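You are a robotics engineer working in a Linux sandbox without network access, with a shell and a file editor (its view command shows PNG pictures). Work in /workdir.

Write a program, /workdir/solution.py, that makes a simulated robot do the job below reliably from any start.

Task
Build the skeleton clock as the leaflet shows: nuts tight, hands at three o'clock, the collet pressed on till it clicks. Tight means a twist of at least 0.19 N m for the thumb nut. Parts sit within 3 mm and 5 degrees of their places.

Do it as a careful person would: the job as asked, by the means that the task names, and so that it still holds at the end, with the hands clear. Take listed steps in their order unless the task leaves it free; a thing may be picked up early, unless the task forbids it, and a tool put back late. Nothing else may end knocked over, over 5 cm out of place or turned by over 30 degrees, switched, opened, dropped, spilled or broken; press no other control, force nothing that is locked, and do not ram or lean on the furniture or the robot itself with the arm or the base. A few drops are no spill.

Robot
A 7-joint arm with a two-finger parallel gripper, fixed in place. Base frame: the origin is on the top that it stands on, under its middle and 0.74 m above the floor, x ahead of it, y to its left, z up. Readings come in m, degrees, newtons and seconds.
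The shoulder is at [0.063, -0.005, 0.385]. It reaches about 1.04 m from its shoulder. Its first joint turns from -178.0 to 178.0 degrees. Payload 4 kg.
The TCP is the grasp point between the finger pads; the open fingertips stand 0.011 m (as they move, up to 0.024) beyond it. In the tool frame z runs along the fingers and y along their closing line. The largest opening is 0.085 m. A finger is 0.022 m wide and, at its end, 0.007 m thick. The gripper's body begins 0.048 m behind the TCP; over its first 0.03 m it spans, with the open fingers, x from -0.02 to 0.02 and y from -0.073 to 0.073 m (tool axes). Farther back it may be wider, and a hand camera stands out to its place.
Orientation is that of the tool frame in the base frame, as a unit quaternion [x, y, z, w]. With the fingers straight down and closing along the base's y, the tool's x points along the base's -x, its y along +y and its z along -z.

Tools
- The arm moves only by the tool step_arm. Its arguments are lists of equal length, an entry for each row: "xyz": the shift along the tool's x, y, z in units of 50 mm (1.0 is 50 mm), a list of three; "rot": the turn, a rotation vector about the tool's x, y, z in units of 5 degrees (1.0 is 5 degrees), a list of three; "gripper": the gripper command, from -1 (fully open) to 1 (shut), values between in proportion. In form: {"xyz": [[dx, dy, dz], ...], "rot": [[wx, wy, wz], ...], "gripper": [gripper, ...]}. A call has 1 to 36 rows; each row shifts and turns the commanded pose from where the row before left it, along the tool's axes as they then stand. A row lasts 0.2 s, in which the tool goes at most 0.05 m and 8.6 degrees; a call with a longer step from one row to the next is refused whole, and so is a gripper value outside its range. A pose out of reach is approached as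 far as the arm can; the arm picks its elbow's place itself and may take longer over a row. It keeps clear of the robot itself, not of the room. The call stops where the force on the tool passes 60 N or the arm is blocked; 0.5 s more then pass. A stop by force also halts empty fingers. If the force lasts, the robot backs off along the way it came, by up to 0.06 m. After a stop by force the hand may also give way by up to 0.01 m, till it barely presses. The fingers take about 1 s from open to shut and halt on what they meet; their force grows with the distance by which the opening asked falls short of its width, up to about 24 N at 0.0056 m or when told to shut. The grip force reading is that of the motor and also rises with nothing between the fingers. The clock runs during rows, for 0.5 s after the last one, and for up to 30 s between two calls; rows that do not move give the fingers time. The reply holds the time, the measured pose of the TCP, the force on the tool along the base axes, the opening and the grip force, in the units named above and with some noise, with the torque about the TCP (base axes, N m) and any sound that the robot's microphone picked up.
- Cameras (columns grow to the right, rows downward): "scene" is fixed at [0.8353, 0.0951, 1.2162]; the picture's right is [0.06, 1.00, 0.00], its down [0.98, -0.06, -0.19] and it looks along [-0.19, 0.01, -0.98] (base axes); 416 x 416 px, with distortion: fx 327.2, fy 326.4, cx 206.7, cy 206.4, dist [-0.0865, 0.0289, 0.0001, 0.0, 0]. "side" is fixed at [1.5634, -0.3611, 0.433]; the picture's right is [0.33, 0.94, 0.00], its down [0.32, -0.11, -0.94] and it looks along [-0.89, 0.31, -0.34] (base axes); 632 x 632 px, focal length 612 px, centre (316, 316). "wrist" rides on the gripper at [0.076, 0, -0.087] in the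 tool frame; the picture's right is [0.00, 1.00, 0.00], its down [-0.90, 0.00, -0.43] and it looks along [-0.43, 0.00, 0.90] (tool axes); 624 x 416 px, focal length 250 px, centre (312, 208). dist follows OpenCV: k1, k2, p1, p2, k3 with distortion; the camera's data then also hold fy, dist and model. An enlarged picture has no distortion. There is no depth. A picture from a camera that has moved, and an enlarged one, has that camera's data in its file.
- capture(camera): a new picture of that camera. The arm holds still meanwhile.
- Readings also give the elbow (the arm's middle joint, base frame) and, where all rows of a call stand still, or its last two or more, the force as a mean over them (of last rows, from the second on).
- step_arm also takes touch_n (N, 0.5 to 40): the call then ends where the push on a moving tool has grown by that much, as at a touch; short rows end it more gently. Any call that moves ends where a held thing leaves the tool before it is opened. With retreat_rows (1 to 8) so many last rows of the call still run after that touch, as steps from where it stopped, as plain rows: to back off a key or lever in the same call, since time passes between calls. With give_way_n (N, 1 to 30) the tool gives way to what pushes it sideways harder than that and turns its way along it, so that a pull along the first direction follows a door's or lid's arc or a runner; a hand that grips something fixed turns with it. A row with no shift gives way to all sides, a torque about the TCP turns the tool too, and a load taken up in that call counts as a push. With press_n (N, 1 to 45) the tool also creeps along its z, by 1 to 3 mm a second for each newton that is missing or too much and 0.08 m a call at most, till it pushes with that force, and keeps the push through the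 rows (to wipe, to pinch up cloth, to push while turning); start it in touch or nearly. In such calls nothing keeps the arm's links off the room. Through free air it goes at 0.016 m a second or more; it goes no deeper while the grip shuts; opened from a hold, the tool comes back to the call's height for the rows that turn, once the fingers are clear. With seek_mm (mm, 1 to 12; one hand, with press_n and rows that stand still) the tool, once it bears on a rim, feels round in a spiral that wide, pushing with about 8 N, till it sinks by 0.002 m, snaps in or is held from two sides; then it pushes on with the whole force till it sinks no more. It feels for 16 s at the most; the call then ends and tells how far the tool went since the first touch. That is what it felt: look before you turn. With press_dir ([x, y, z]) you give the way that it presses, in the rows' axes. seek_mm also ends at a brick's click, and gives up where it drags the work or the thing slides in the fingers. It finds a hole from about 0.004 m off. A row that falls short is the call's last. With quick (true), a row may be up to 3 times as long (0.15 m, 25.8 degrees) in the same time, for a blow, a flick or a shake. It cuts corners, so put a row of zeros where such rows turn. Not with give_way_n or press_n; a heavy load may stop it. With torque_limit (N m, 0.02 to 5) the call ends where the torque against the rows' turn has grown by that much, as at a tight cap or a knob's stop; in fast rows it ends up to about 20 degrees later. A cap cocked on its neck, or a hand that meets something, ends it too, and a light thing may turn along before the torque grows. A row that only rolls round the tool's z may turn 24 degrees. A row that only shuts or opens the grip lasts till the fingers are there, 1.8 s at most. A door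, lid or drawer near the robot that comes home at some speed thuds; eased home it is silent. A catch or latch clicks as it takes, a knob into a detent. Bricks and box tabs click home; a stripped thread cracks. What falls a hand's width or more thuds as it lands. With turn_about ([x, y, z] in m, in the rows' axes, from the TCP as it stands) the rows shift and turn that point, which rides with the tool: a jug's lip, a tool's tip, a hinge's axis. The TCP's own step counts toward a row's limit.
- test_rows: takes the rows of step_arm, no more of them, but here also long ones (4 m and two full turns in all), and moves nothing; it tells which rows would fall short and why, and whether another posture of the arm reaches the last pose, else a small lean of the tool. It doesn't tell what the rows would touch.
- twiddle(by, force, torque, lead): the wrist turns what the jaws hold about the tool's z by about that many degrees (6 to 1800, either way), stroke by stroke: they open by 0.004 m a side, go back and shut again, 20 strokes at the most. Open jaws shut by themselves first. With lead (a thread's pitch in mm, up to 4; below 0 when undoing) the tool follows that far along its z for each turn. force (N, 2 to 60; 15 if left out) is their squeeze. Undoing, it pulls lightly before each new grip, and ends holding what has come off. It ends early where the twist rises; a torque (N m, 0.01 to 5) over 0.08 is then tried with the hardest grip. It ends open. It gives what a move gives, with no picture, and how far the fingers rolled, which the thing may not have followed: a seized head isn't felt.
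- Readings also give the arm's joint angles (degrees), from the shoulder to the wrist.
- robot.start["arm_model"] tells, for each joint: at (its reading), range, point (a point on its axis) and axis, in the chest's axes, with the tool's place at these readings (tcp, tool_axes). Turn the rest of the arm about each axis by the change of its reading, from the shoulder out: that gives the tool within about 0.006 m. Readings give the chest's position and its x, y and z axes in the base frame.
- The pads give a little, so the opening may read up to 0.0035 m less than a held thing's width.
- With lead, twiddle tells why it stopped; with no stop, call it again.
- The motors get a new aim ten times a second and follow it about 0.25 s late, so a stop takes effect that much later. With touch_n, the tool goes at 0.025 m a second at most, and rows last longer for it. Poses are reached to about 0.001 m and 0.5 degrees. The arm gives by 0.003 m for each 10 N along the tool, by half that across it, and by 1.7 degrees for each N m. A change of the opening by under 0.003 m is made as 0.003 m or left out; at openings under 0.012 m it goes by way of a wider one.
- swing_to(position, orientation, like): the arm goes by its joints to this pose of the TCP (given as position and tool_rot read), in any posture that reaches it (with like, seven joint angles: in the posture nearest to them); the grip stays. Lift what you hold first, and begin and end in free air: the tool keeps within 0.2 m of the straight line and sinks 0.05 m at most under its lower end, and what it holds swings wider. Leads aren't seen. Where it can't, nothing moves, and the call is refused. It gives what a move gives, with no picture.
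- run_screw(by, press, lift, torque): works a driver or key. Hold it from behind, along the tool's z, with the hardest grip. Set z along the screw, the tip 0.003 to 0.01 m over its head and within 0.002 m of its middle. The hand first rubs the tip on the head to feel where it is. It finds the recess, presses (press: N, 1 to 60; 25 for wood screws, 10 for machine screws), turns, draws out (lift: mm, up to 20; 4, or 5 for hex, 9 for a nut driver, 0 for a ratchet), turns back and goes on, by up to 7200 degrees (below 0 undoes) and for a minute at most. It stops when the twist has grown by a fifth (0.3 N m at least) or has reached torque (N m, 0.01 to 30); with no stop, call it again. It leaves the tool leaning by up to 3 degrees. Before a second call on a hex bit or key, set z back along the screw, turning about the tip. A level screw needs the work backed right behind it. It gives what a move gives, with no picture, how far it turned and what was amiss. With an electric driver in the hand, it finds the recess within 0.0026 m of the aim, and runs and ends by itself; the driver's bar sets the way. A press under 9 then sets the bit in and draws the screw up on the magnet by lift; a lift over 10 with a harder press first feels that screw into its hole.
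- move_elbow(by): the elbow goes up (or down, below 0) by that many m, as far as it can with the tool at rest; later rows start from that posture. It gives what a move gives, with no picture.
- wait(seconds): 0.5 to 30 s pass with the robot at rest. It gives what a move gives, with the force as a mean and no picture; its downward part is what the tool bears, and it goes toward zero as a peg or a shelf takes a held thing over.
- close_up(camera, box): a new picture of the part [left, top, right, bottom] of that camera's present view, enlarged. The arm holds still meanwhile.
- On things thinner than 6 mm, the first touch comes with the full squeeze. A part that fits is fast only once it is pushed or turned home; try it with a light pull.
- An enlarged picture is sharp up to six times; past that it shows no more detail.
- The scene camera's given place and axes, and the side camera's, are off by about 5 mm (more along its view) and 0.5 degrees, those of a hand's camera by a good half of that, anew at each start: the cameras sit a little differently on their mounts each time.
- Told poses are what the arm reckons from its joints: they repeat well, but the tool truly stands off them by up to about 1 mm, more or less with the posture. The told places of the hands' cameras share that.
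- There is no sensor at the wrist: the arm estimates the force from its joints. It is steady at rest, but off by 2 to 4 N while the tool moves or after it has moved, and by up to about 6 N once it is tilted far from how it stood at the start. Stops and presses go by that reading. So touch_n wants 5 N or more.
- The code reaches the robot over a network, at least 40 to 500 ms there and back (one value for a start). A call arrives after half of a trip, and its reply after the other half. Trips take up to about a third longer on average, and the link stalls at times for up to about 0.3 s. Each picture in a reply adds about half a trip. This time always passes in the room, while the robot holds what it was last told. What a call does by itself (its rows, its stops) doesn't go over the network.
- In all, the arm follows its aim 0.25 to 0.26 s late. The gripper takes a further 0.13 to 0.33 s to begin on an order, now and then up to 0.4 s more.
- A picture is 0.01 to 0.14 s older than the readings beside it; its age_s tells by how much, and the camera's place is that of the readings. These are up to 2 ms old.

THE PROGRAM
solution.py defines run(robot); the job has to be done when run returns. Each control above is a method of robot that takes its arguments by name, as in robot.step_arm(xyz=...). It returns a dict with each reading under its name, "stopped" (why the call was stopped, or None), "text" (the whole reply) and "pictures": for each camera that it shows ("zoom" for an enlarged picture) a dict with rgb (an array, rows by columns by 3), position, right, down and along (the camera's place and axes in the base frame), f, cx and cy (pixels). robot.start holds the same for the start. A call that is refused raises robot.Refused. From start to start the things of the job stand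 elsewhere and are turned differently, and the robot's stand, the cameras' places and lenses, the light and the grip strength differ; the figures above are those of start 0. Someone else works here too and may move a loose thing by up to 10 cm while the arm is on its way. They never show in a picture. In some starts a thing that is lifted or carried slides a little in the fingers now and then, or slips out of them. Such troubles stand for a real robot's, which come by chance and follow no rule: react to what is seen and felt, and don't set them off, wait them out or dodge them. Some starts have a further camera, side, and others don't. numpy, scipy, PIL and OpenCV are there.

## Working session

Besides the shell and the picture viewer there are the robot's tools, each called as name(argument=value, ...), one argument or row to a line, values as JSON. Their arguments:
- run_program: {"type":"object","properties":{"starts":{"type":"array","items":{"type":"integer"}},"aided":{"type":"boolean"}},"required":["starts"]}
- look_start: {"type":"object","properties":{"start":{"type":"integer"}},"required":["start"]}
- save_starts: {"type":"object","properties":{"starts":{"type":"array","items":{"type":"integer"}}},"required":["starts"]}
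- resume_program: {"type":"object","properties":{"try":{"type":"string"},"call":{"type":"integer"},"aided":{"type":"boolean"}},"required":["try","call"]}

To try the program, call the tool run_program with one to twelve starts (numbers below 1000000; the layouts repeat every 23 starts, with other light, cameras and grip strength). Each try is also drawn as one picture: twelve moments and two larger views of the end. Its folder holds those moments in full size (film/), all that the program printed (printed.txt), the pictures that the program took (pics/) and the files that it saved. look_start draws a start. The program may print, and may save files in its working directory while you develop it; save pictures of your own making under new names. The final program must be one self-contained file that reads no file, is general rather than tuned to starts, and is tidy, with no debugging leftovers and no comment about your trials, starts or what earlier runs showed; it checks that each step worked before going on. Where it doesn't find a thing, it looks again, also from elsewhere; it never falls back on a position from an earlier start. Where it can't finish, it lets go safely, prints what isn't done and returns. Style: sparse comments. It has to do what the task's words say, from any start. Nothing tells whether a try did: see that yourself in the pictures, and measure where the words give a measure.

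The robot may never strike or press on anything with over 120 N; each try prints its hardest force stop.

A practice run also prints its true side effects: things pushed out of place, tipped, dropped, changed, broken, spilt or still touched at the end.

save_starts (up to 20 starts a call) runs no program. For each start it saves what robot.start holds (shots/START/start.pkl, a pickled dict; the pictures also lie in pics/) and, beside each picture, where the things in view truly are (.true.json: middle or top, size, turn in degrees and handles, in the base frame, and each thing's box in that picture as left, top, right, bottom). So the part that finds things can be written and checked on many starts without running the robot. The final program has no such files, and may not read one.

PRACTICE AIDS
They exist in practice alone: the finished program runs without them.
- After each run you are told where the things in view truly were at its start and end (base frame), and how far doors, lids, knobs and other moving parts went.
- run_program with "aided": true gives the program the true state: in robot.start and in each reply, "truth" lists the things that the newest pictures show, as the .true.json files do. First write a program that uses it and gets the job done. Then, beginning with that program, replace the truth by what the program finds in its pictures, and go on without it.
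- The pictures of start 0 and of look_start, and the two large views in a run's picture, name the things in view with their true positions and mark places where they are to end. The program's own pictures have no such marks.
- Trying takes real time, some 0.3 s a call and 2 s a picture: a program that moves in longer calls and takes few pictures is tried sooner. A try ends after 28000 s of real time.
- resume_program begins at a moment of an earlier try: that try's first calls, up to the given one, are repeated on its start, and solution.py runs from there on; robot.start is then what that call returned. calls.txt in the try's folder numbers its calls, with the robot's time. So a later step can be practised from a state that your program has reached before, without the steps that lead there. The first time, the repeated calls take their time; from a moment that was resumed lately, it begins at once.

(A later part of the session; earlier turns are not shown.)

```bash
cd /workdir; wc -l src/*; cat src/a_shapes.py
```

```text
  360 src/a_shapes.py
  445 src/b_vision.py
  234 src/c_arm.py
  254 src/d_plan.py
  350 src/e_bench.py
  293 src/f_job.py
    8 src/z_run.py
 1944 total
"""Builds the skeleton clock. Lengths are in mm, angles in degrees, poses are 4x4 matrices."""
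from collections import Counter, namedtuple
from contextlib import suppress
from functools import cached_property, lru_cache, partial
from itertools import dropwhile, islice, product
from operator import itemgetter

import cv2
import numpy as np
from scipy.spatial.distance import cdist
from scipy.spatial.transform import Rotation

cv2.setNumThreads(1)
inv, norm = np.linalg.inv, np.linalg.norm
UP = np.array([0.0, 0.0, 1.0])


# ---------------------------------------------------------------- poses

def at(x=0.0, y=0.0, z=0.0):
    T = np.eye(4)
    T[:3, 3] = x, y, z
    return T


def frame(R, p=(0, 0, 0)):
    T = at(*p)
    T[:3, :3] = R
    return T


def hinge(i, j, angle):
    T, c, s = np.eye(4), np.cos(np.radians(angle)), np.sin(np.radians(angle))
    T[i, i], T[i, j], T[j, i], T[j, j] = c, -s, s, c
    return T


def rx(angle):
    return hinge(1, 2, angle)


def ry(angle):
    return hinge(2, 0, angle)


def rz(angle):
    return hinge(0, 1, angle)


def rotor(vector):
    return frame(Rotation.from_rotvec(vector, degrees=True).as_matrix())


def rotvec(T):
    return Rotation.from_matrix(T[:3, :3]).as_rotvec(degrees=True)


def carry(T, points):
    return np.asarray(points) @ T[:3, :3].T + T[:3, 3]


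def wrap(angle, period=360):
    return (angle + period / 2) % period - period / 2


def bearing(v):
    return np.degrees(np.arctan2(v[1], v[0]))


def lean(T):
    return np.degrees(np.arccos(np.clip(T[2, 2], -1, 1)))


def yaw(T):
    return bearing((T[0, 0] + T[1, 1], T[1, 0] - T[0, 1]))


def levelled(T):
    return at(*T[:3, 3]) @ rz(yaw(T))


def midway(A, B):
    return at(*(B[:3, 3] - A[:3, 3]) / 2) @ A @ rotor(rotvec(inv(A) @ B) / 2)


def flat(v):
    return norm(np.asarray(v)[..., :2], axis=-1)


def spaced(a, b, gap, least=1):
    n = max(least, round(norm(np.subtract(b, a)) / gap))
    return a + np.outer((np.arange(n) + 0.5) / n, np.subtract(b, a))


def circle(n):
    angles = (np.arange(n) + 0.5) * 2 * np.pi / n
    return np.c_[np.cos(angles), np.sin(angles), np.zeros(n)]


# ---------------------------------------------------------------- shapes

class Shape:
    """A body of turned and extruded pieces: its edges, its bulk and points on its skin.

    grain is the size of a pixel at which it is searched for, tint weighs log(r, g, b) so that
    its tinted pieces stand out, and period is the turn about z after which it looks the same.
    Plain steel has no tint; gloss is the share of it that may mirror the colours around.
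    """
    SKIN = 0.12

    def __init__(self, grain, tint, period=360, pitch=1.4, gloss=0.2):
        self.grain, self.tint, self.period, self.pitch, self.gloss = grain, tint, period, pitch, gloss
        self.edges, self.walls, self.cloud = np.zeros((0, 8)), np.zeros((0, 5)), np.zeros((0, 4))
        self.tubes, self.blocks = np.zeros((0, 6)), []

    def add_edges(self, points, tangents, pixels=(0, 99)):
        """pixels is the range of pixel sizes at which these edges show."""
        rows = np.c_[points, np.broadcast_to(tangents, points.shape), np.tile(pixels, (len(points), 1))]
        self.edges = np.r_[self.edges, rows]

    def add_loop(self, corners, pixels=(0, 99)):
        for a, b in zip(corners, np.roll(corners, -1, 0)):
            self.add_edges(spaced(a, b, self.pitch), (b - a) / norm(b - a), pixels)

    def add_skin(self, points, tinted):
        self.cloud = np.r_[self.cloud, np.c_[points, np.full(len(points), tinted)]]

    def lathe(self, profile, centre=(0, 0), bore=0.0, tinted=True, teeth=0.0):
        """Adds a turned piece; the profile lists (r, z) from its foot round the outside to its top."""
        e, widest = self.SKIN, max(r for r, z in profile)
        for r, z in profile:
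            if r:
                ring = circle(max(12, round(2 * np.pi * r / self.pitch)))
                self.add_edges(ring * r + (*centre, z), np.cross(UP, ring), (teeth * (r == widest), r / 2.5))
        for (r0, z0), (r1, z1) in zip(profile, profile[1:]):
            for r, z in np.r_[[(r1, z1)], spaced((r0, z0), (r1, z1), self.pitch)]:
                self.add_skin(circle(max(4, round(6 * r / self.pitch))) * r + (*centre, z), tinted)
            if z1 - z0 > 1:
                self.tubes = np.r_[self.tubes, [(*centre, bore and bore + e, min(r0, r1) - e, z0 + e, z1 - e)]]
                if not teeth:
                    heights = spaced((r0, z0), (r1, z1), self.pitch, least=3)
                    self.walls = np.r_[self.walls, [(*centre, z, r, (r1 - r0) / (z1 - z0)) for r, z in heights]]
        return self

    def block(self, outline, z0, z1):
        """Adds the bulk of a convex outline that runs anticlockwise."""
        sides = np.roll(outline, -1, 0) - outline
        out = np.c_[sides[:, 1], -sides[:, 0]] / norm(sides, axis=1)[:, None]
        normals = np.r_[np.c_[out, np.zeros(len(out))], [UP, -UP]]
        self.blocks.append((normals, np.r_[(out * outline).sum(1), z1, -z0] - self.SKIN))
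        return normals[:-2, :2], (out * outline).sum(1)

    def slab(self, outline, z0, z1, tinted=True, seams=()):
        outline = np.array(outline, float)
        normals, offsets = self.block(outline, z0, z1)
        gap = self.pitch
        for i, (a, b) in enumerate(zip(outline, np.roll(outline, -1, 0))):
            for z in (z0, z1):
                self.add_skin(np.r_[[(*a, z)], spaced((*a, z), (*b, z), gap)], tinted)
                if i not in seams:
                    self.add_edges(spaced((*a, z), (*b, z), self.pitch), (*(b - a) / norm(b - a), 0))
        grid = np.mgrid[tuple(slice(a, b, gap) for a, b in zip(outline.min(0), outline.max(0)))].reshape(2, -1).T
        grid = grid[(grid @ normals.T < offsets).all(1)]
        self.add_skin(np.c_[grid, np.full(len(grid), z1)], tinted)
        return self

    def bar(self, a, b, half, z0, z1, tinted=True, seams=(1, 3)):
        a, b = np.array(a, float), np.array(b, float)
        side = np.array([b[1] - a[1], a[0] - b[0]]) * half / norm(b - a)
        return self.slab([a + side, b + side, b - side, a - side], z0, z1, tinted, seams)

    def finish(self):
        """Drops the edges that are buried where two pieces join."""
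        P, e = self.edges[:, :3], 3 * self.SKIN
        x, y, inner, outer, z0, z1 = self.tubes.T
        r = np.hypot(P[:, :1] - x, P[:, 1:2] - y)
        level = (P[:, 2:] > z0 - e) & (P[:, 2:] < z1 + e)
        joined = (level & (r > inner + e) & (r < outer - e) & (r > 0.8 * outer)).any(1)
        for normals, offsets in self.blocks:
            slack = P @ normals.T - offsets
            joined |= (slack[:, :-2] < -e).all(1) & (slack[:, -2:] < e).all(1) & ~self.in_bore(r, level)
        self.edges = self.edges[~joined]
        low, high = self.cloud[:, :3].min(0), self.cloud[:, :3].max(0)
        self.middle, self.painted = (low + high) / 2, self.cloud[self.cloud[:, 3] >= bool(self.tint), :3]
        self.radius = norm(self.cloud[:, :3] - self.middle, axis=1).max()
        return self

    def in_bore(self, r, level):
        return (level & (self.tubes[:, 2] > 0) & (r < self.tubes[:, 2] + 1.2)).any(1)

    def outline(self, eye, pixel):
        """The points and tangents of the edges and silhouettes that show from eye at that pixel size."""
        stride = max(1, round(1.6 * pixel / self.pitch))
        walls = self.walls[self.walls[:, 3] > 2.5 * pixel][::stride]
        edges = self.edges[(self.edges[:, 6] <= pixel) & (pixel < self.edges[:, 7])][::stride]
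        x, y, z, r, slope = walls.T
        cosine = (r + slope * (eye[2] - z)) / np.hypot(eye[0] - x, eye[1] - y)
        spread, toward = np.arccos(np.clip(cosine, -1, 1)), np.arctan2(eye[1] - y, eye[0] - x)
        keep = np.tile(np.abs(cosine) < 0.97, 2)
        angle = np.r_[toward + spread, toward - spread][keep]
        x, y, z, r, slope = np.tile(walls, (2, 1))[keep].T
        rim = np.c_[x + r * np.cos(angle), y + r * np.sin(angle), z]
        along = np.cross(np.c_[np.cos(angle), np.sin(angle), -slope], rim - eye)
        points = np.r_[edges[:, :3], rim]
        tangents = np.r_[edges[:, 3:6], along / norm(along, axis=1)[:, None]]
        shown = ~self.hides(points, eye, pixel)
        return points[shown], tangents[shown]

    def hides(self, P, eye, pixel=0.0):
        D = eye - P + 1e-9
        x, y, inner, outer, z0, z1 = self.tubes[self.tubes[:, 3] > 2 * pixel].T
        qx, qy, dx, dy = P[:, :1] - x, P[:, 1:2] - y, D[:, :1], D[:, 1:2]
        a, b, c = dx * dx + dy * dy, qx * dx + qy * dy, qx * qx + qy * qy
        root = np.sqrt(np.maximum(b * b - a * (c - outer ** 2), 0))
        t0, t1 = (z0 - P[:, 2:]) / D[:, 2:], (z1 - P[:, 2:]) / D[:, 2:]
        lo = np.maximum(np.maximum(np.minimum(t0, t1), 0), (-b - root) / a)
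        hi = np.minimum(np.minimum(np.maximum(t0, t1), 1), (-b + root) / a)
        hidden = ((lo < hi) & (np.maximum((a * lo + 2 * b) * lo, (a * hi + 2 * b) * hi) + c > inner ** 2)).any(1)
        for normals, offsets in self.blocks:
            rate = normals @ D.T + 1e-12
            t = (offsets[:, None] - normals @ P.T) / rate
            hidden |= np.where(rate < 0, t, 0).max(0, initial=0) < np.where(rate > 0, t, 1).min(0, initial=1)
        return hidden


# ---------------------------------------------------------------- the kit

BRASS, BLUE, GREY = (1.0, 0, -1.0), (-1.0, 0, 1.0), (2.0, -4.0, 2.0)
DARK, WHITE = (-0.55,) * 3, (0.8,) * 3
STUDS = [(-58, 90), (58, 90), (-58, -80), (58, -80)]
CENTRE, BARREL, THIRD, ESCAPE, ANCHOR, POST = (0, 0), (0, -44), (23.8, 30.6), (0, 54.8), (0, 90), (0, 140)
SLATE_TOP, PLATE_TOP, TRAY_TOP, PLATE_REST, COLLET_TOP = 16.0, 68.0, 9.0, 21.0, 13.2
TRAY, GEAR_PERIOD = np.array([140, 160]), 72


def sleeve(r, height, mouth=3.1, bevel=0.6):
    return [(mouth, 0), (r - bevel, 0), (r, bevel), (r, height - bevel), (r - bevel, height), (mouth, height)]


def washer(inner, outer, z0, z1):
    return [(inner, z0), (outer, z0), (outer, z1), (inner, z1)]


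def slate_shape():
    s = Shape(7.0, DARK, pitch=2.5)
    right = [(75.5, -99.2), (75.5, 113), (33.4, 167.8), (20.6, 172.6)]
    s.slab(right + [(-x, y) for x, y in right[::-1]], 0, 15.1)
    for spot in STUDS:
        s.lathe([(2.8, 16), (2.8, 67.5)], spot, tinted=False)
        s.lathe([(2.95, 67.5), (2.95, 78), (2, 79)], spot, tinted=False)
    for spot, top in ((CENTRE, 108), (BARREL, 77), (THIRD, 71), (ESCAPE, 71), (ANCHOR, 71), (POST, 68)):
        s.lathe([(1.95, 16), (1.95, top - 1.7), (1, top)], spot, tinted=False)
    return s.lathe([(7.3, 16), (7.3, 34), (0, 34)], POST, tinted=False).finish()


def gear_shape(inner, outer, z, tint, drum=False):
    s = Shape(1.2, tint, GEAR_PERIOD).lathe(sleeve(6, 47), bore=2.3, tinted=False)
    s.lathe(washer(inner, outer + 0.7, z, z + 3), bore=inner, teeth=0.7)
    for angle in range(0, 360, GEAR_PERIOD):
        s.bar(*carry(rz(angle), [(6, 0, 0), (inner, 0, 0)])[:, :2], 1.8, z, z + 3)
    if drum:
        s.lathe(washer(0, 26.8, 1.3, 13.3))
    return s.finish()


def escape_shape():
    s = gear_shape(14.6, 20, 30.5, None)
    tooth = [(16, 19.5), (23, 19.6), (30, 22), (34, 19.5)]
    for angle in range(0, 360, 18):
        corners = [carry(rz(angle + a), (r, 0, 33.8)) for a, r in tooth]
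        for a, b in zip(corners, corners[1:]):
            s.add_edges(spaced(a, b, s.pitch), (b - a) / norm(b - a), (0, 0.7))
    return s


def anchor_shape():
    s = Shape(1.2, BLUE).lathe(sleeve(6, 47), bore=2.3, tinted=False)
    for side in (-1, 1):
        s.bar((side * 5, -2), (side * 22.7, -8.8), 2.35, 30.5, 33.5)
        s.bar((side * 22.7, -6.8), (side * 22.4, -21.6), 2.3, 30.5, 33.5, seams=(3,))
    return s.finish()


def hand_shape(root, wide, half, tip):
    s = Shape(1.2, BLUE).lathe(sleeve(7, 10), bore=2.3).bar((0, 6.5), (0, root + 2), 1.8, 0, 1.5)
    return s.slab([(0, root), (half, wide), (0, tip), (-half, wide)], 0, 1.5).finish()


def ring_shape():
    s = Shape(3.3, WHITE, pitch=2.0).lathe(washer(50.7, 69, 7.4, 10.5), bore=50.7)
    s.lathe(sleeve(9, 10.2), bore=2.3, tinted=False).lathe(sleeve(7.5, 10.2), BARREL, 2.3, tinted=False)
    for a, b in (((8.5, 0), (50.7, 0)), ((-8.5, 0), (-50.7, 0)), ((0, -8.5), (0, -37))):
        s.bar(a, b, 3, 7.5, 9.5, tinted=False)
    return s.finish()


def plate_shape():
    s = Shape(3.3, BRASS, pitch=2.0)
    for spot in STUDS:
        s.lathe(washer(4.1, 9, 0, 4), spot, 3.4)
    for spot in (CENTRE, BARREL, THIRD, ESCAPE, ANCHOR):
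        s.lathe(washer(2.8, 8.5, 0, 4), spot, 2.6)
    a, b, c, d = STUDS
    for ends in ((a, b), (c, d), (a, c), (b, d)):
        s.bar(*ends, 5.6, 0, 4)
    return s.bar((0, -80), ANCHOR, 6, 0, 4).bar((0, 30.6), (58, 30.6), 6, 0, 4).finish()


def pillar_shape():
    half = [(4.2, 0), (7.9, 0), (7.9, 5.1), (6.4, 5.3), (6.4, 19.8), (7.9, 24)]
    s = Shape(1.0, BRASS, period=0).lathe(half + [(r, 48 - z) for r, z in half[-2::-1]], bore=3.35)
    s.edges = s.edges[np.abs(flat(s.edges) - 6.4) > 0.1]
    return s.finish()


def nut_shape():
    profile = [(4.1, 0), (6.7, 0), *washer(6.7, 12.4, 3, 11.1), (6.1, 11.7), (4.1, 11.7)]
    return Shape(1.0, BRASS, period=0).lathe(profile, bore=3.1).finish()


def bell_shape():
    s = Shape(1.0, None, period=0, gloss=0.65)
    s.lathe([(24, 0), (25.7, 0.5), (25.2, 5), (23, 10.5), (19, 15), (12.5, 18.5), (7, 20)])
    angles = np.radians(np.linspace(2, 74, 44))
    r, z = 25.7 * np.cos(angles) ** 0.87, 20.5 * np.sin(angles) ** 0.87
    s.edges, s.walls = s.edges[s.edges[:, 2] < 1], np.c_[0 * r, 0 * r, z, r, np.gradient(r, z)]
    return s.lathe([(7, 20), (7, 27.4), (6.35, 28), (3.25, 28)], bore=2.3).finish()


def collet_shape():
    profile = [(3.1, 0), (6.3, 0), (6.9, 0.6), (6.9, 9.2), (6.2, 12.2), (0, COLLET_TOP)]
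    return Shape(0.8, BRASS, period=0, pitch=1.0).lathe(profile).finish()


def tray_shape():
    s = Shape(8.0, GREY, period=180, pitch=4.0)
    corners = np.array([(1, -1), (1, 1), (-1, 1), (-1, -1)])
    s.add_loop(np.c_[corners * (TRAY - 6), np.full(4, TRAY_TOP + 0.4)], (0, 3))
    return s.slab(corners * TRAY, 0, TRAY_TOP).finish()


def leaflet_shape():
    s = Shape(12.0, WHITE, pitch=9.0)
    corners = carry(rx(60), [(-214, 0, 0), (214, 0, 0), (214, 304, 0), (-214, 304, 0)])
    s.add_loop(corners)
    for start in np.linspace(corners[0], corners[3], 36):
        s.add_skin(np.linspace(start, start + (428, 0, 0), 50), True)
    return s.finish()


SHAPES = {
    'slate': slate_shape(), 'leaflet': leaflet_shape(), 'tray': tray_shape(),
    'plate': plate_shape(), 'ring': ring_shape(),
    'barrel': gear_shape(29.5, 35, 13.8, BRASS, drum=True), 'copper gear': gear_shape(24.5, 30, 20.5, BRASS),
    'brass gear': gear_shape(19.5, 25, 25.5, BRASS), 'escape gear': escape_shape(),
    'anchor': anchor_shape(), 'bell': bell_shape(),
    'hour hand': hand_shape(20.9, 27, 6.5, 38), 'minute hand': hand_shape(42.8, 48.9, 3.9, 60),
    'pillar': pillar_shape(), 'nut': nut_shape(), 'collet': collet_shape(),
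    'peg': Shape(0.6, None, period=0, pitch=0.7).lathe([(1.9, 0), (1.9, 12.5), (1, 14)]).finish(),
}
```

```bash
cd /workdir; cat src/b_vision.py
```

```text
# ---------------------------------------------------------------- seeing

class Picture:
    """A picture with its camera; blockers are the (shape, pose) pairs known to stand in view."""

    def __init__(self, rgb, f, centre, T, blockers=()):
        self.rgb, self.f, self.centre, self.T, self.blockers = rgb, f, np.array(centre, float), T, list(blockers)
        self.sizes, self.tints, self.claimed = {}, {}, np.zeros(rgb.shape[:2], bool)

    @classmethod
    def taken(cls, shot):
        u, _, v = np.linalg.svd(np.array([shot['right'], shot['down'], shot['along']]).T)
        T = frame(u @ v, 1000 * np.array(shot['position']))
        return cls(shot['rgb'], shot['f'], (shot['cx'] - 0.5, shot['cy'] - 0.5), T)

    def project(self, points):
        q = (np.asarray(points) - self.T[:3, 3]) @ self.T[:3, :3]
        return q[..., :2] / np.maximum(q[..., 2:], 1) * self.f + self.centre

    def depth(self, points):
        return (np.asarray(points) - self.T[:3, 3]) @ self.T[:3, 2]

    def meet(self, uv, height):
        """Where a pixel's ray comes down to that height."""
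        ray = self.T[:3, :3] @ (*(uv - self.centre) / self.f, 1)
        return self.T[:3, 3] + ray * (height - self.T[2, 3]) / min(ray[2], -0.05)

    def value(self, image, points):
        uv = self.project(points)
        u, v = np.round(uv * self.shows(uv)[:, None]).astype(int).T
        return image[v, u] * self.shows(uv)

    def copy(self):
        return Picture(self.rgb, self.f, self.centre, self.T, self.blockers)

    def shows(self, uv, rim=3):
        return ((uv >= rim) & (uv < np.array(self.rgb.shape[1::-1]) - rim - 1)).all(-1)

    def scaled(self, point, grain):
        """The picture shrunk so that a pixel is about grain wide at point."""
        k = min(0, round(3 * np.log2(max(self.depth(point), 30) / self.f / grain)))
        if k not in self.sizes:
            scale = 2 ** (k / 3)
            rgb = cv2.resize(self.rgb, None, fx=scale, fy=scale, interpolation=cv2.INTER_AREA)
            self.sizes[k] = Picture(rgb, self.f * scale, (self.centre + 0.5) * scale - 0.5, self.T)
            self.sizes[k].blank(self.claimed)
        self.sizes[k].T, self.sizes[k].blockers = self.T, self.blockers
        return self.sizes[k]

    def blank(self, mask):
        if mask.any():
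            self.claimed |= cv2.resize(np.uint8(mask), self.rgb.shape[1::-1], interpolation=cv2.INTER_NEAREST) > 0
            for view in self.sizes.values():
                view.blank(self.claimed)

    def claim(self, shape, T):
        """Takes the pixels of a thing that is found out of later searches."""
        view = self.scaled(carry(T, shape.middle), shape.pitch * 0.7)
        self.blank(cv2.dilate(view.stencil(carry(T, shape.cloud[:, :3])), np.ones((5, 5) if shape.pitch < 3 else (2, 2), np.uint8)))

    def claim_hull(self, points):
        hull = cv2.convexHull(np.int32(np.clip(self.project(points), -9999, 9999)))
        self.blank(cv2.fillConvexPoly(np.zeros(self.claimed.shape, np.uint8), hull, 1))

    @cached_property
    def tone(self):
        """Colours with the shadows lifted and the hues weighed up."""
        tone = cv2.GaussianBlur(16 * np.sqrt(self.rgb + np.float32(10)), (0, 0), 0.8)
        return (1.22 * tone - 0.64 * tone.mean(2, keepdims=True)).astype(np.float32)

    @cached_property
    def green(self):
        """The pixels of the table's green, lit or in shadow."""
        level = np.log(cv2.GaussianBlur(self.rgb, (3, 3), 0.6) + np.float32(8))
        return (level @ np.float32(GREY) < -0.4) & (level[..., 1] > level[..., 0] - 0.03)

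    @cached_property
    def coloured(self):
        return np.float32(self.green | (self.tinted(BRASS) > 0.5))

    @property
    def gradients(self):
        return cv2.Sobel(self.tone, -1, 1, 0, scale=1 / 8), cv2.Sobel(self.tone, -1, 0, 1, scale=1 / 8)

    @cached_property
    def field(self):
        """The doubled direction of the edge at each pixel, of length 1 where it is plain."""
        gx, gy = self.gradients
        xx, yy, xy = (gx * gx).sum(2), (gy * gy).sum(2), (gx * gy).sum(2)
        return cv2.GaussianBlur(np.dstack([xx - yy, 2 * xy]) / (xx + yy + 4)[..., None], (0, 0), 0.9)

    def tinted(self, tint):
        if tint not in self.tints:
            level = np.log(self.rgb + np.float32(8)) @ np.float32(tint)
            usual = np.median(level[::4, ::4][~self.claimed[::4, ::4]] if not self.claimed[::4, ::4].all() else level)
            hued = tint in (BRASS, BLUE)
            self.tints[tint] = np.clip((level - np.clip(usual, -0.2, 0.2) - 0.2) / 0.45, 0, 1) if hued else level - usual
        return self.tints[tint]

    def outline(self, shape, T):
        """The shape's visible edge points, with their pixels and their normals in the picture."""
        eye = self.T[:3, 3]
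        points, tangents = shape.outline(carry(inv(T), eye), self.depth(T[:3, 3]) / self.f)
        points = carry(T, points)
        uv = self.project(points)
        step = self.project(points + 0.1 * tangents @ T[:3, :3].T) - uv
        length = norm(step, axis=1)
        keep = self.shows(uv) & (length * self.depth(points) > 0.025 * self.f)
        for other, where in self.blockers:
            if other is not shape or norm(where[:3, 3] - T[:3, 3]) > shape.radius:
                keep[keep] = ~other.hides(carry(inv(where), points[keep]), carry(inv(where), eye))
        return points[keep], uv[keep], step[keep, ::-1] * (-1, 1) / length[keep, None]

    def nearest_edges(self, uv, normals, spread):
        """For each point, the distance along its normal to the likeliest edge, and a weight."""
        reach = np.arange(-int(3 * spread) - 3, int(3 * spread) + 4)
        line = uv[:, None] + reach[:, None] * normals[:, None]
        aside = normals[:, None, ::-1] * (1, -1)
        profile = sum(cv2.remap(self.tone, np.float32(line + k * aside), None, cv2.INTER_LINEAR,
                                borderMode=cv2.BORDER_REPLICATE) for k in (-1.5, 0, 1.5)) / 3
        slope = norm(profile[:, 2:] - profile[:, :-2], axis=2) / 2
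        a, b, c = slope[:, :-2], slope[:, 1:-1], slope[:, 2:]
        peak = (b >= a) & (b > c)
        offset = reach[2:-2] + peak * 0.5 * (a - c) / np.minimum(a - 2 * b + c, -1e-6)
        weight = peak * b * b / (b * b + 4) * np.exp(-0.5 * (offset / spread) ** 2)
        best = np.arange(len(uv)), weight.argmax(1)
        return offset[best], weight[best]

    def stencil(self, points, corner=(0, 0), size=None):
        """The pixels that these skin points cover, in a window of the picture."""
        mask = np.zeros(size or self.rgb.shape[:2], np.uint8)
        u, v = np.round(self.project(points) - corner).astype(int).T
        inside = (u >= 0) & (v >= 0) & (u < mask.shape[1]) & (v < mask.shape[0])
        mask[v[inside], u[inside]] = 1
        return cv2.morphologyEx(mask, cv2.MORPH_CLOSE, np.ones((3, 3), np.uint8))


def window(image, corner, size):
    (u, v), (h, w) = corner, size
    part = np.zeros((h, w, *image.shape[2:]), image.dtype)
    seen = image[max(v, 0):max(v + h, 0), max(u, 0):max(u + w, 0)]
    part[max(-v, 0):max(-v, 0) + seen.shape[0], max(-u, 0):max(-u, 0) + seen.shape[1]] = seen
    return part


def likeness(view, shape, T, slide):
    """How well the picture shows the shape at T, for each shift of up to slide pixels."""
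    points, uv, normals = view.outline(shape, T)
    if len(points) < 12:
        return np.zeros((2 * slide + 1, 2 * slide + 1))
    corner = np.floor(uv.min(0)).astype(int) - 5
    size = tuple(np.ceil(uv.max(0) - corner).astype(int)[::-1] + 6)
    area = corner - slide, np.add(size, 2 * slide)
    pattern = np.zeros((*size, 2), np.float32)
    u, v = np.round(uv - corner).astype(int).T
    pattern[v, u] = np.c_[normals[:, 0] ** 2 - normals[:, 1] ** 2, 2 * normals.prod(1)]
    pattern /= max(pattern.any(2).sum(), 25)
    free = ~window(view.claimed, *area)
    edges = cv2.matchTemplate(window(view.field, *area) * free[..., None], pattern, cv2.TM_CCORR)
    inside = view.stencil(carry(T, shape.painted), corner, size)
    if shape.tint is None:
        colour = cv2.matchTemplate(window(view.coloured, *area), np.float32(inside / max(inside.sum(), 1)), cv2.TM_CCORR)
        return 1.3 * edges - np.maximum(colour - shape.gloss, 0)
    halo = cv2.dilate(inside, np.ones((11, 11), np.uint8)) - cv2.dilate(inside, np.ones((3, 3), np.uint8))
    pattern = np.float32(inside / max(inside.sum(), 1) - halo / max(halo.sum(), 1))
    contrast = cv2.matchTemplate(window(view.tinted(shape.tint), *area) * free, pattern, cv2.TM_CCORR)
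    return 0.9 * edges + 0.5 * np.clip(contrast, -1, 1)


def search(picture, shape, poses, reach, coarse=1.0):
    """Slides each pose up to reach across the table; gives (score, pose), best first."""
    found = []
    for T in poses:
        middle = carry(T, shape.middle)
        view = picture.scaled(middle, shape.grain * coarse)
        slide = int(reach * view.f / max(view.depth(middle), 30)) + 1
        scores = likeness(view, shape, T, slide)
        v, u = np.unravel_index(scores.argmax(), scores.shape)
        moved = view.meet(view.project(middle) + (u - slide, v - slide), middle[2])
        found.append((float(scores[v, u]), at(*moved - middle) @ T))
    return sorted(found, key=lambda pair: -pair[0])


def rate(pictures, shape, T, pixel=None):
    views = [picture.scaled(carry(T, shape.middle), pixel or shape.grain * 0.5) for picture in pictures]
    return float(np.mean([likeness(view, shape, T, 0).max() for view in views]))


def freedom(shifts, turns, T=np.eye(4)):
    """The motions that a fit may make, by their likely sizes along and about the axes of T."""
    return np.kron(np.eye(2), T[:3, :3]) * np.r_[shifts, np.radians(turns)]


FLAT = freedom((10, 10, 0.01), (0.001, 0.001, 8))
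UPRIGHT = freedom((10, 10, 6), (0.05, 0.05, 8))
TIPPED = freedom((10, 10, 0.01), (15, 15, 15))
LOOSE = freedom((10, 10, 8), (15, 15, 15))


def fit(pictures, shape, T, free, first=None, last=0.25, mount=None):
    """Draws the shape's edges onto those in the pictures, at pixel sizes from first down to last.
    With mount, the freedom of the camera on its mount, the pictures' cameras are corrected too."""
    first = first or shape.grain
    last = min(first, max(last, min(picture.depth(T[:3, 3]) / picture.f for picture in pictures)))
    basis = np.zeros((12, 12))
    basis[:6, :6], basis[6:, 6:] = free, 0 if mount is None else mount
    total = np.zeros(12)
    for pixel in np.geomspace(first, last, 1 + int(np.ceil(np.log2(first / last) - 0.2))):
        for spread in (2.0, 1.3, 1.0):
            middle = carry(T, shape.middle)
            H, b = np.eye(12), -total
            for picture in pictures:
                view = picture.scaled(middle, pixel)
                points, uv, normals = view.outline(shape, T)
                if len(points):
                    offset, weight = view.nearest_edges(uv, normals, spread)
                    R, eye = view.T[:3, :3], view.T[:3, 3]
                    g = np.c_[normals * view.f, -(normals * (uv - view.centre)).sum(1)] @ R.T / view.depth(points)[:, None]
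                    J = np.c_[g, np.cross(points - middle, g), -g @ R, -np.cross(points - eye, g) @ R] @ basis
                    weight = weight / (3 * spread ** 2)
                    H, b = H + J.T @ (J * weight[:, None]), b + J.T @ (weight * offset)
            x = np.linalg.solve(H, b)
            total, step = total + x, basis @ x
            T = at(*middle + step[:3]) @ rotor(np.degrees(step[3:6])) @ at(*-middle) @ T
            if mount is not None:
                for picture in pictures:
                    picture.T = picture.T @ at(*step[6:9]) @ rotor(np.degrees(step[9:]))
    return T


def spins(shape, coarse):
    step = np.degrees(2.5 * shape.grain * coarse / shape.radius)
    return np.arange(0, shape.period, step) if shape.period else [0]


def standing(shape, spot, coarse=1.0):
    """Upright poses at every turn that looks different, with the middle over spot."""
    return [at(*spot) @ rz(a) @ at(*-shape.middle * (1, 1, 0)) for a in spins(shape, coarse)]


@lru_cache(maxsize=None)
def low_attitudes(shape):
    poses = []
    for tilt in range(15, 181, 15):
        for spin in spins(shape, 4.5 if shape.period == GEAR_PERIOD else 1.8):
            T = ry(tilt) @ rz(spin) @ at(*-shape.middle)
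            T = at(z=-carry(T, shape.cloud[::3, :3])[:, 2].min()) @ T
            count = max(1, round(24 * np.sin(np.radians(tilt))))
            poses += [rz(a) @ T @ rz(-a * (shape.period < 360)) for a in np.arange(count) * 360 / count]
    heights = np.array([carry(T, shape.middle)[2] for T in poses])
    return np.array(poses)[heights < max(0.55 * shape.radius, heights.min() + 8)]


def fallen_near(picture, shape, spot, reach):
    """The few likeliest poses of a thing that has fallen over near spot."""
    rough, poses = [], []
    for _, T in search(picture, shape, at(*spot) @ low_attitudes(shape), reach, 1.4):
        if len(rough) < 6 and all(T[:3, 2] @ other[:3, 2] < 0.93 for other in rough):
            rough.append(T)
    for T in rough:
        T = fit([picture], shape, T, TIPPED, 1.6 * shape.grain, 0.8 * shape.grain)
        if shape.period == GEAR_PERIOD:
            T = max((T @ rz(a) for a in range(0, GEAR_PERIOD, 4)), key=partial(rate, [picture], shape))
        poses.append(fit([picture], shape, T, TIPPED, 0.6 * shape.grain, 0.5))
    return poses


def stitched(tiles):
    """One picture from enlarged parts of a fixed camera's view."""
    corners = np.array([np.round(-tile.centre) for tile in tiles]).astype(int)
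    size = corners.max(0) - corners.min(0) + tiles[0].rgb.shape[1::-1]
    whole = Picture(np.zeros((size[1], size[0], 3), np.uint8), tiles[0].f, -corners.min(0), tiles[0].T)
    for tile in tiles:
        k = tile.f / whole.f
        back = np.c_[k * np.eye(2), tile.centre - k * whole.centre]
        cv2.warpAffine(tile.rgb, back, tuple(size), whole.rgb, cv2.INTER_LINEAR | cv2.WARP_INVERSE_MAP,
                       cv2.BORDER_TRANSPARENT)
    return whole


def promising(picture, shape, spot, reach):
    """Whether there is anything of the shape's colour around spot that is not yet accounted for."""
    view = picture.scaled(spot, shape.grain)
    if view.depth(spot) < 30:
        return False
    half = int((reach + 3) * view.f / view.depth(spot)) + 1
    area = np.round(view.project(spot + shape.middle[2] * UP)).astype(int) - half, (2 * half, 2 * half)
    if shape.tint is None:
        marks = norm(window(view.field, *area), axis=2) > 0.5
    else:
        marks = window(view.tinted(shape.tint), *area) > (0.8 if shape.tint in (BRASS, BLUE) else 0.3)
    return (marks & ~window(view.claimed, *area)).sum() > 30


def plain(name):
    """The score from which a thing of this kind counts as seen."""
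    return 0.6 if SHAPES[name].tint else 0.33


def wrong_end(picture, T):
    """Whether a collet at T shows a dark bore where its dome should be, or the other way round."""
    ray = picture.T[:3, 3] - T[:3, 3]
    facing = ray @ T[:3, 2] / norm(ray)
    face = np.concatenate([r * circle(6 * r + 1) for r in range(5)]) + (COLLET_TOP - 0.5) * (facing > 0) * UP
    light = picture.value(picture.rgb[..., 0], carry(T, face))
    return abs(facing) > 0.55 and (np.percentile(light, 3) < 0.42 * np.median(light)) == (facing > 0)


def credit(pictures, name, T):
    """The rating of a find, less what speaks against it: having fallen over, a wrong end, or brass where steel should be."""
    shape = SHAPES[name]
    score = rate(pictures, shape, T) - (0.15 if name == 'bell' else 0.04) * (lean(T) > 7)
    if name == 'collet':
        score -= 0.5 * np.mean([wrong_end(picture, T) for picture in pictures])
    if shape.tint is None:
        skin = carry(T, shape.cloud[::9, :3])
        score -= 0.8 * np.mean([picture.value(picture.tinted(BRASS), skin).mean() for picture in pictures])
    return score


def likeliest(picture, name, spot, reach, fallen):
    """The score and the pose of what is most like that kind of thing near spot."""
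    shape, spot, rated = SHAPES[name], np.array(spot), [(0, None)]
    if not promising(picture, shape, spot, reach):
        return rated[0]
    poses = standing(shape, spot)
    if name == 'leaflet':
        ray = (picture.T[:3, 3] - spot) / norm(picture.T[:3, 3] - spot)
        poses = [T for T in poses if (T @ rx(60))[:3, 2] @ ray > 0.25]
    poses = [fit([picture], shape, T, FLAT, shape.grain, shape.grain / 3)
             for score, T in search(picture, shape, poses, reach + 2)[:2] if score > 0.5 * plain(name)]
    if fallen and shape.radius < 50:
        poses += fallen_near(picture, shape, spot, reach + 2)
    for T in poses:
        in_view = picture.shows(picture.project(carry(T, shape.cloud[::9, :3]))).mean()
        rated.append((credit([picture], name, T) * in_view - 0.1 * (shape.tint is None and lean(T) > 7), T))
    return max(rated, key=itemgetter(0))


def grid_cells(picture, names, centre, radius):
    """Where to look for upright things within radius of centre: (name, spot, reach, weight)."""
    grid = at(centre[0], centre[1], 7) @ rz(bearing(picture.T[:2, 0]))
    for name in sorted(set(names)):
        reach = int(np.clip(35 * SHAPES[name].grain, 35, 160))
        count = (radius + reach - 1) // (2 * reach)
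        for x, y in 2 * reach * (np.indices((2 * count + 1,) * 2).reshape(2, -1).T - count):
            if np.hypot(x, y) < radius + reach:
                yield name, tuple(carry(grid, (x, y, 0))), reach, 1.0


def busy_spots(picture, centre, radius):
    """The unclaimed patches that are richest in corners: (spot, how rich against the richest)."""
    view = picture.scaled(centre, 1.3)
    gx, gy = view.gradients
    counted = ~view.claimed & ~cv2.erode(np.uint8(view.green), np.ones((5, 5), np.uint8)).astype(bool)
    xx, yy, xy = (cv2.GaussianBlur(a.sum(2) * counted, (0, 0), 2) for a in (gx * gx, gy * gy, gx * gy))
    corners = np.sqrt(np.maximum((xx + yy) / 2 - np.hypot((xx - yy) / 2, xy), 0))
    busy, peaks = cv2.GaussianBlur(corners * ~view.claimed, (0, 0), 7), []
    while len(peaks) < 6 and busy.max() > 1:
        v, u = np.unravel_index(busy.argmax(), busy.shape)
        spot = view.meet(np.array([u, v]), 22) - 15 * UP
        if flat(spot - centre) < radius:
            peaks.append((spot, busy[v, u]))
        cv2.circle(busy, (int(u), int(v)), 20, 0, -1)
    return [(spot, richness / peaks[0][1]) for spot, richness in peaks]


def busy_cells(picture, names, centre, radius):
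    """Where to look for things however they lie."""
    for (spot, richness), name in product(busy_spots(picture, centre, radius), sorted(set(names))):
        yield name, tuple(spot), 24, richness ** (0.2 if SHAPES[name].tint else 1)


def discover(picture, names, cells, surplus, fallen=False):
    """Finds things of these kinds in the cells, the plainest first: (score, name, pose)."""
    def evidence(cell):
        return (cells[cell][0] * cell[3] - plain(cell[0]) - surplus) * np.sqrt(SHAPES[cell[0]].radius)

    cells, names, found = {cell: likeliest(picture, *cell[:3], fallen) for cell in cells}, list(names), []
    while cells and evidence(max(cells, key=evidence)) > 0:
        name = max(cells, key=evidence)[0]
        score, T = cells[max(cells, key=evidence)]
        found.append((score, name, T))
        names.remove(name)
        picture.claim(SHAPES[name], T)
        for cell, (_, other) in list(cells.items()):
            if cell[0] not in names:
                del cells[cell]
            elif other is not None and flat(other[:, 3] - T[:, 3]) < SHAPES[name].radius + SHAPES[cell[0]].radius + 30:
                cells[cell] = likeliest(picture, *cell[:3], fallen)
    return found


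def upright_near(picture, shape, spot, reach):
    coarse = min(1, 2.5 / shape.grain)
    T = search(picture, shape, standing(shape, spot, coarse), reach, coarse)[0][1]
    return fit([picture], shape, T, FLAT, shape.grain * coarse, 0.5)


def triangulate(pictures, shape, T):
    """The pose near T on which views from several sides agree."""
    middle = carry(T, shape.middle)
    A, b = 0.01 * np.eye(3), 0.01 * middle
    for picture in pictures:
        eye = picture.T[:3, 3]
        ray = carry(search(picture, shape, [T], 14, 0.7)[0][1], shape.middle) - eye
        across = np.eye(3) - np.outer(ray, ray) / (ray @ ray)
        A, b = A + across, b + across @ eye
    T = fit(pictures, shape, at(*np.linalg.solve(A, b) - middle) @ T, LOOSE, 0.7 * shape.grain)
    if lean(T) < np.degrees(1.3 / shape.radius) + 1:
        T = fit(pictures, shape, levelled(T), UPRIGHT, 0.5)
    return T


def register(pictures, shape, guess, mount):
    """The pose of a large flat thing in views from several sides, and the correction to the camera's seat."""
    def attempt(T):
        views = [picture.copy() for picture in pictures]
        T = fit(views, shape, T, FLAT, 2.5, 1.2)
        T = fit(views, shape, T, freedom((10, 10, 0.4), (0.03, 0.03, 5)), 3.0, mount=mount)
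        return rate(views, shape, T, 0.7), T, inv(pictures[0].T) @ views[0].T

    turns = [guess @ rz(a) for a in (-2, 0, 2)]
    starts = [guess] + [search(picture, shape, turns, 50, 0.3)[0][1] for picture in pictures]
    best = max(map(attempt, starts), key=itemgetter(0))
    return max(best, *(attempt(at(*shift) @ best[1]) for shift in 5 * circle(6)), key=itemgetter(0))[1:]


def table_mask(picture, slate):
    """The pixels of the table's own colour, and those within its outline."""
    view = picture.scaled(slate[:3, 3], 5)
    colour = np.log(view.rgb + np.float32(8))
    hue = colour - colour.mean(2, keepdims=True)
    uv = view.project(carry(slate, circle(60) * (100, 165, 0) + (0, 36, 0)))
    u, v = np.round(uv[view.shows(uv)]).astype(int).T
    alike = np.uint8(norm(hue - np.median(hue[v, u], axis=0), axis=2) < 0.09)
    alike = cv2.morphologyEx(alike, cv2.MORPH_OPEN, np.ones((5, 5), np.uint8))
    _, labels, stats, _ = cv2.connectedComponentsWithStats(cv2.dilate(alike, np.ones((9, 9), np.uint8)))
    within, areas = np.ones_like(alike), np.r_[0, stats[1:, cv2.CC_STAT_AREA]]
    if len(stats) > 1:
        hull = cv2.convexHull(cv2.findNonZero(np.uint8(areas[labels] > areas.max() / 25)))
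        within = cv2.fillConvexPoly(0 * alike, hull, 1)
    return [cv2.resize(mask, picture.rgb.shape[1::-1], interpolation=cv2.INTER_NEAREST) > 0 for mask in (alike & within, within)]
```

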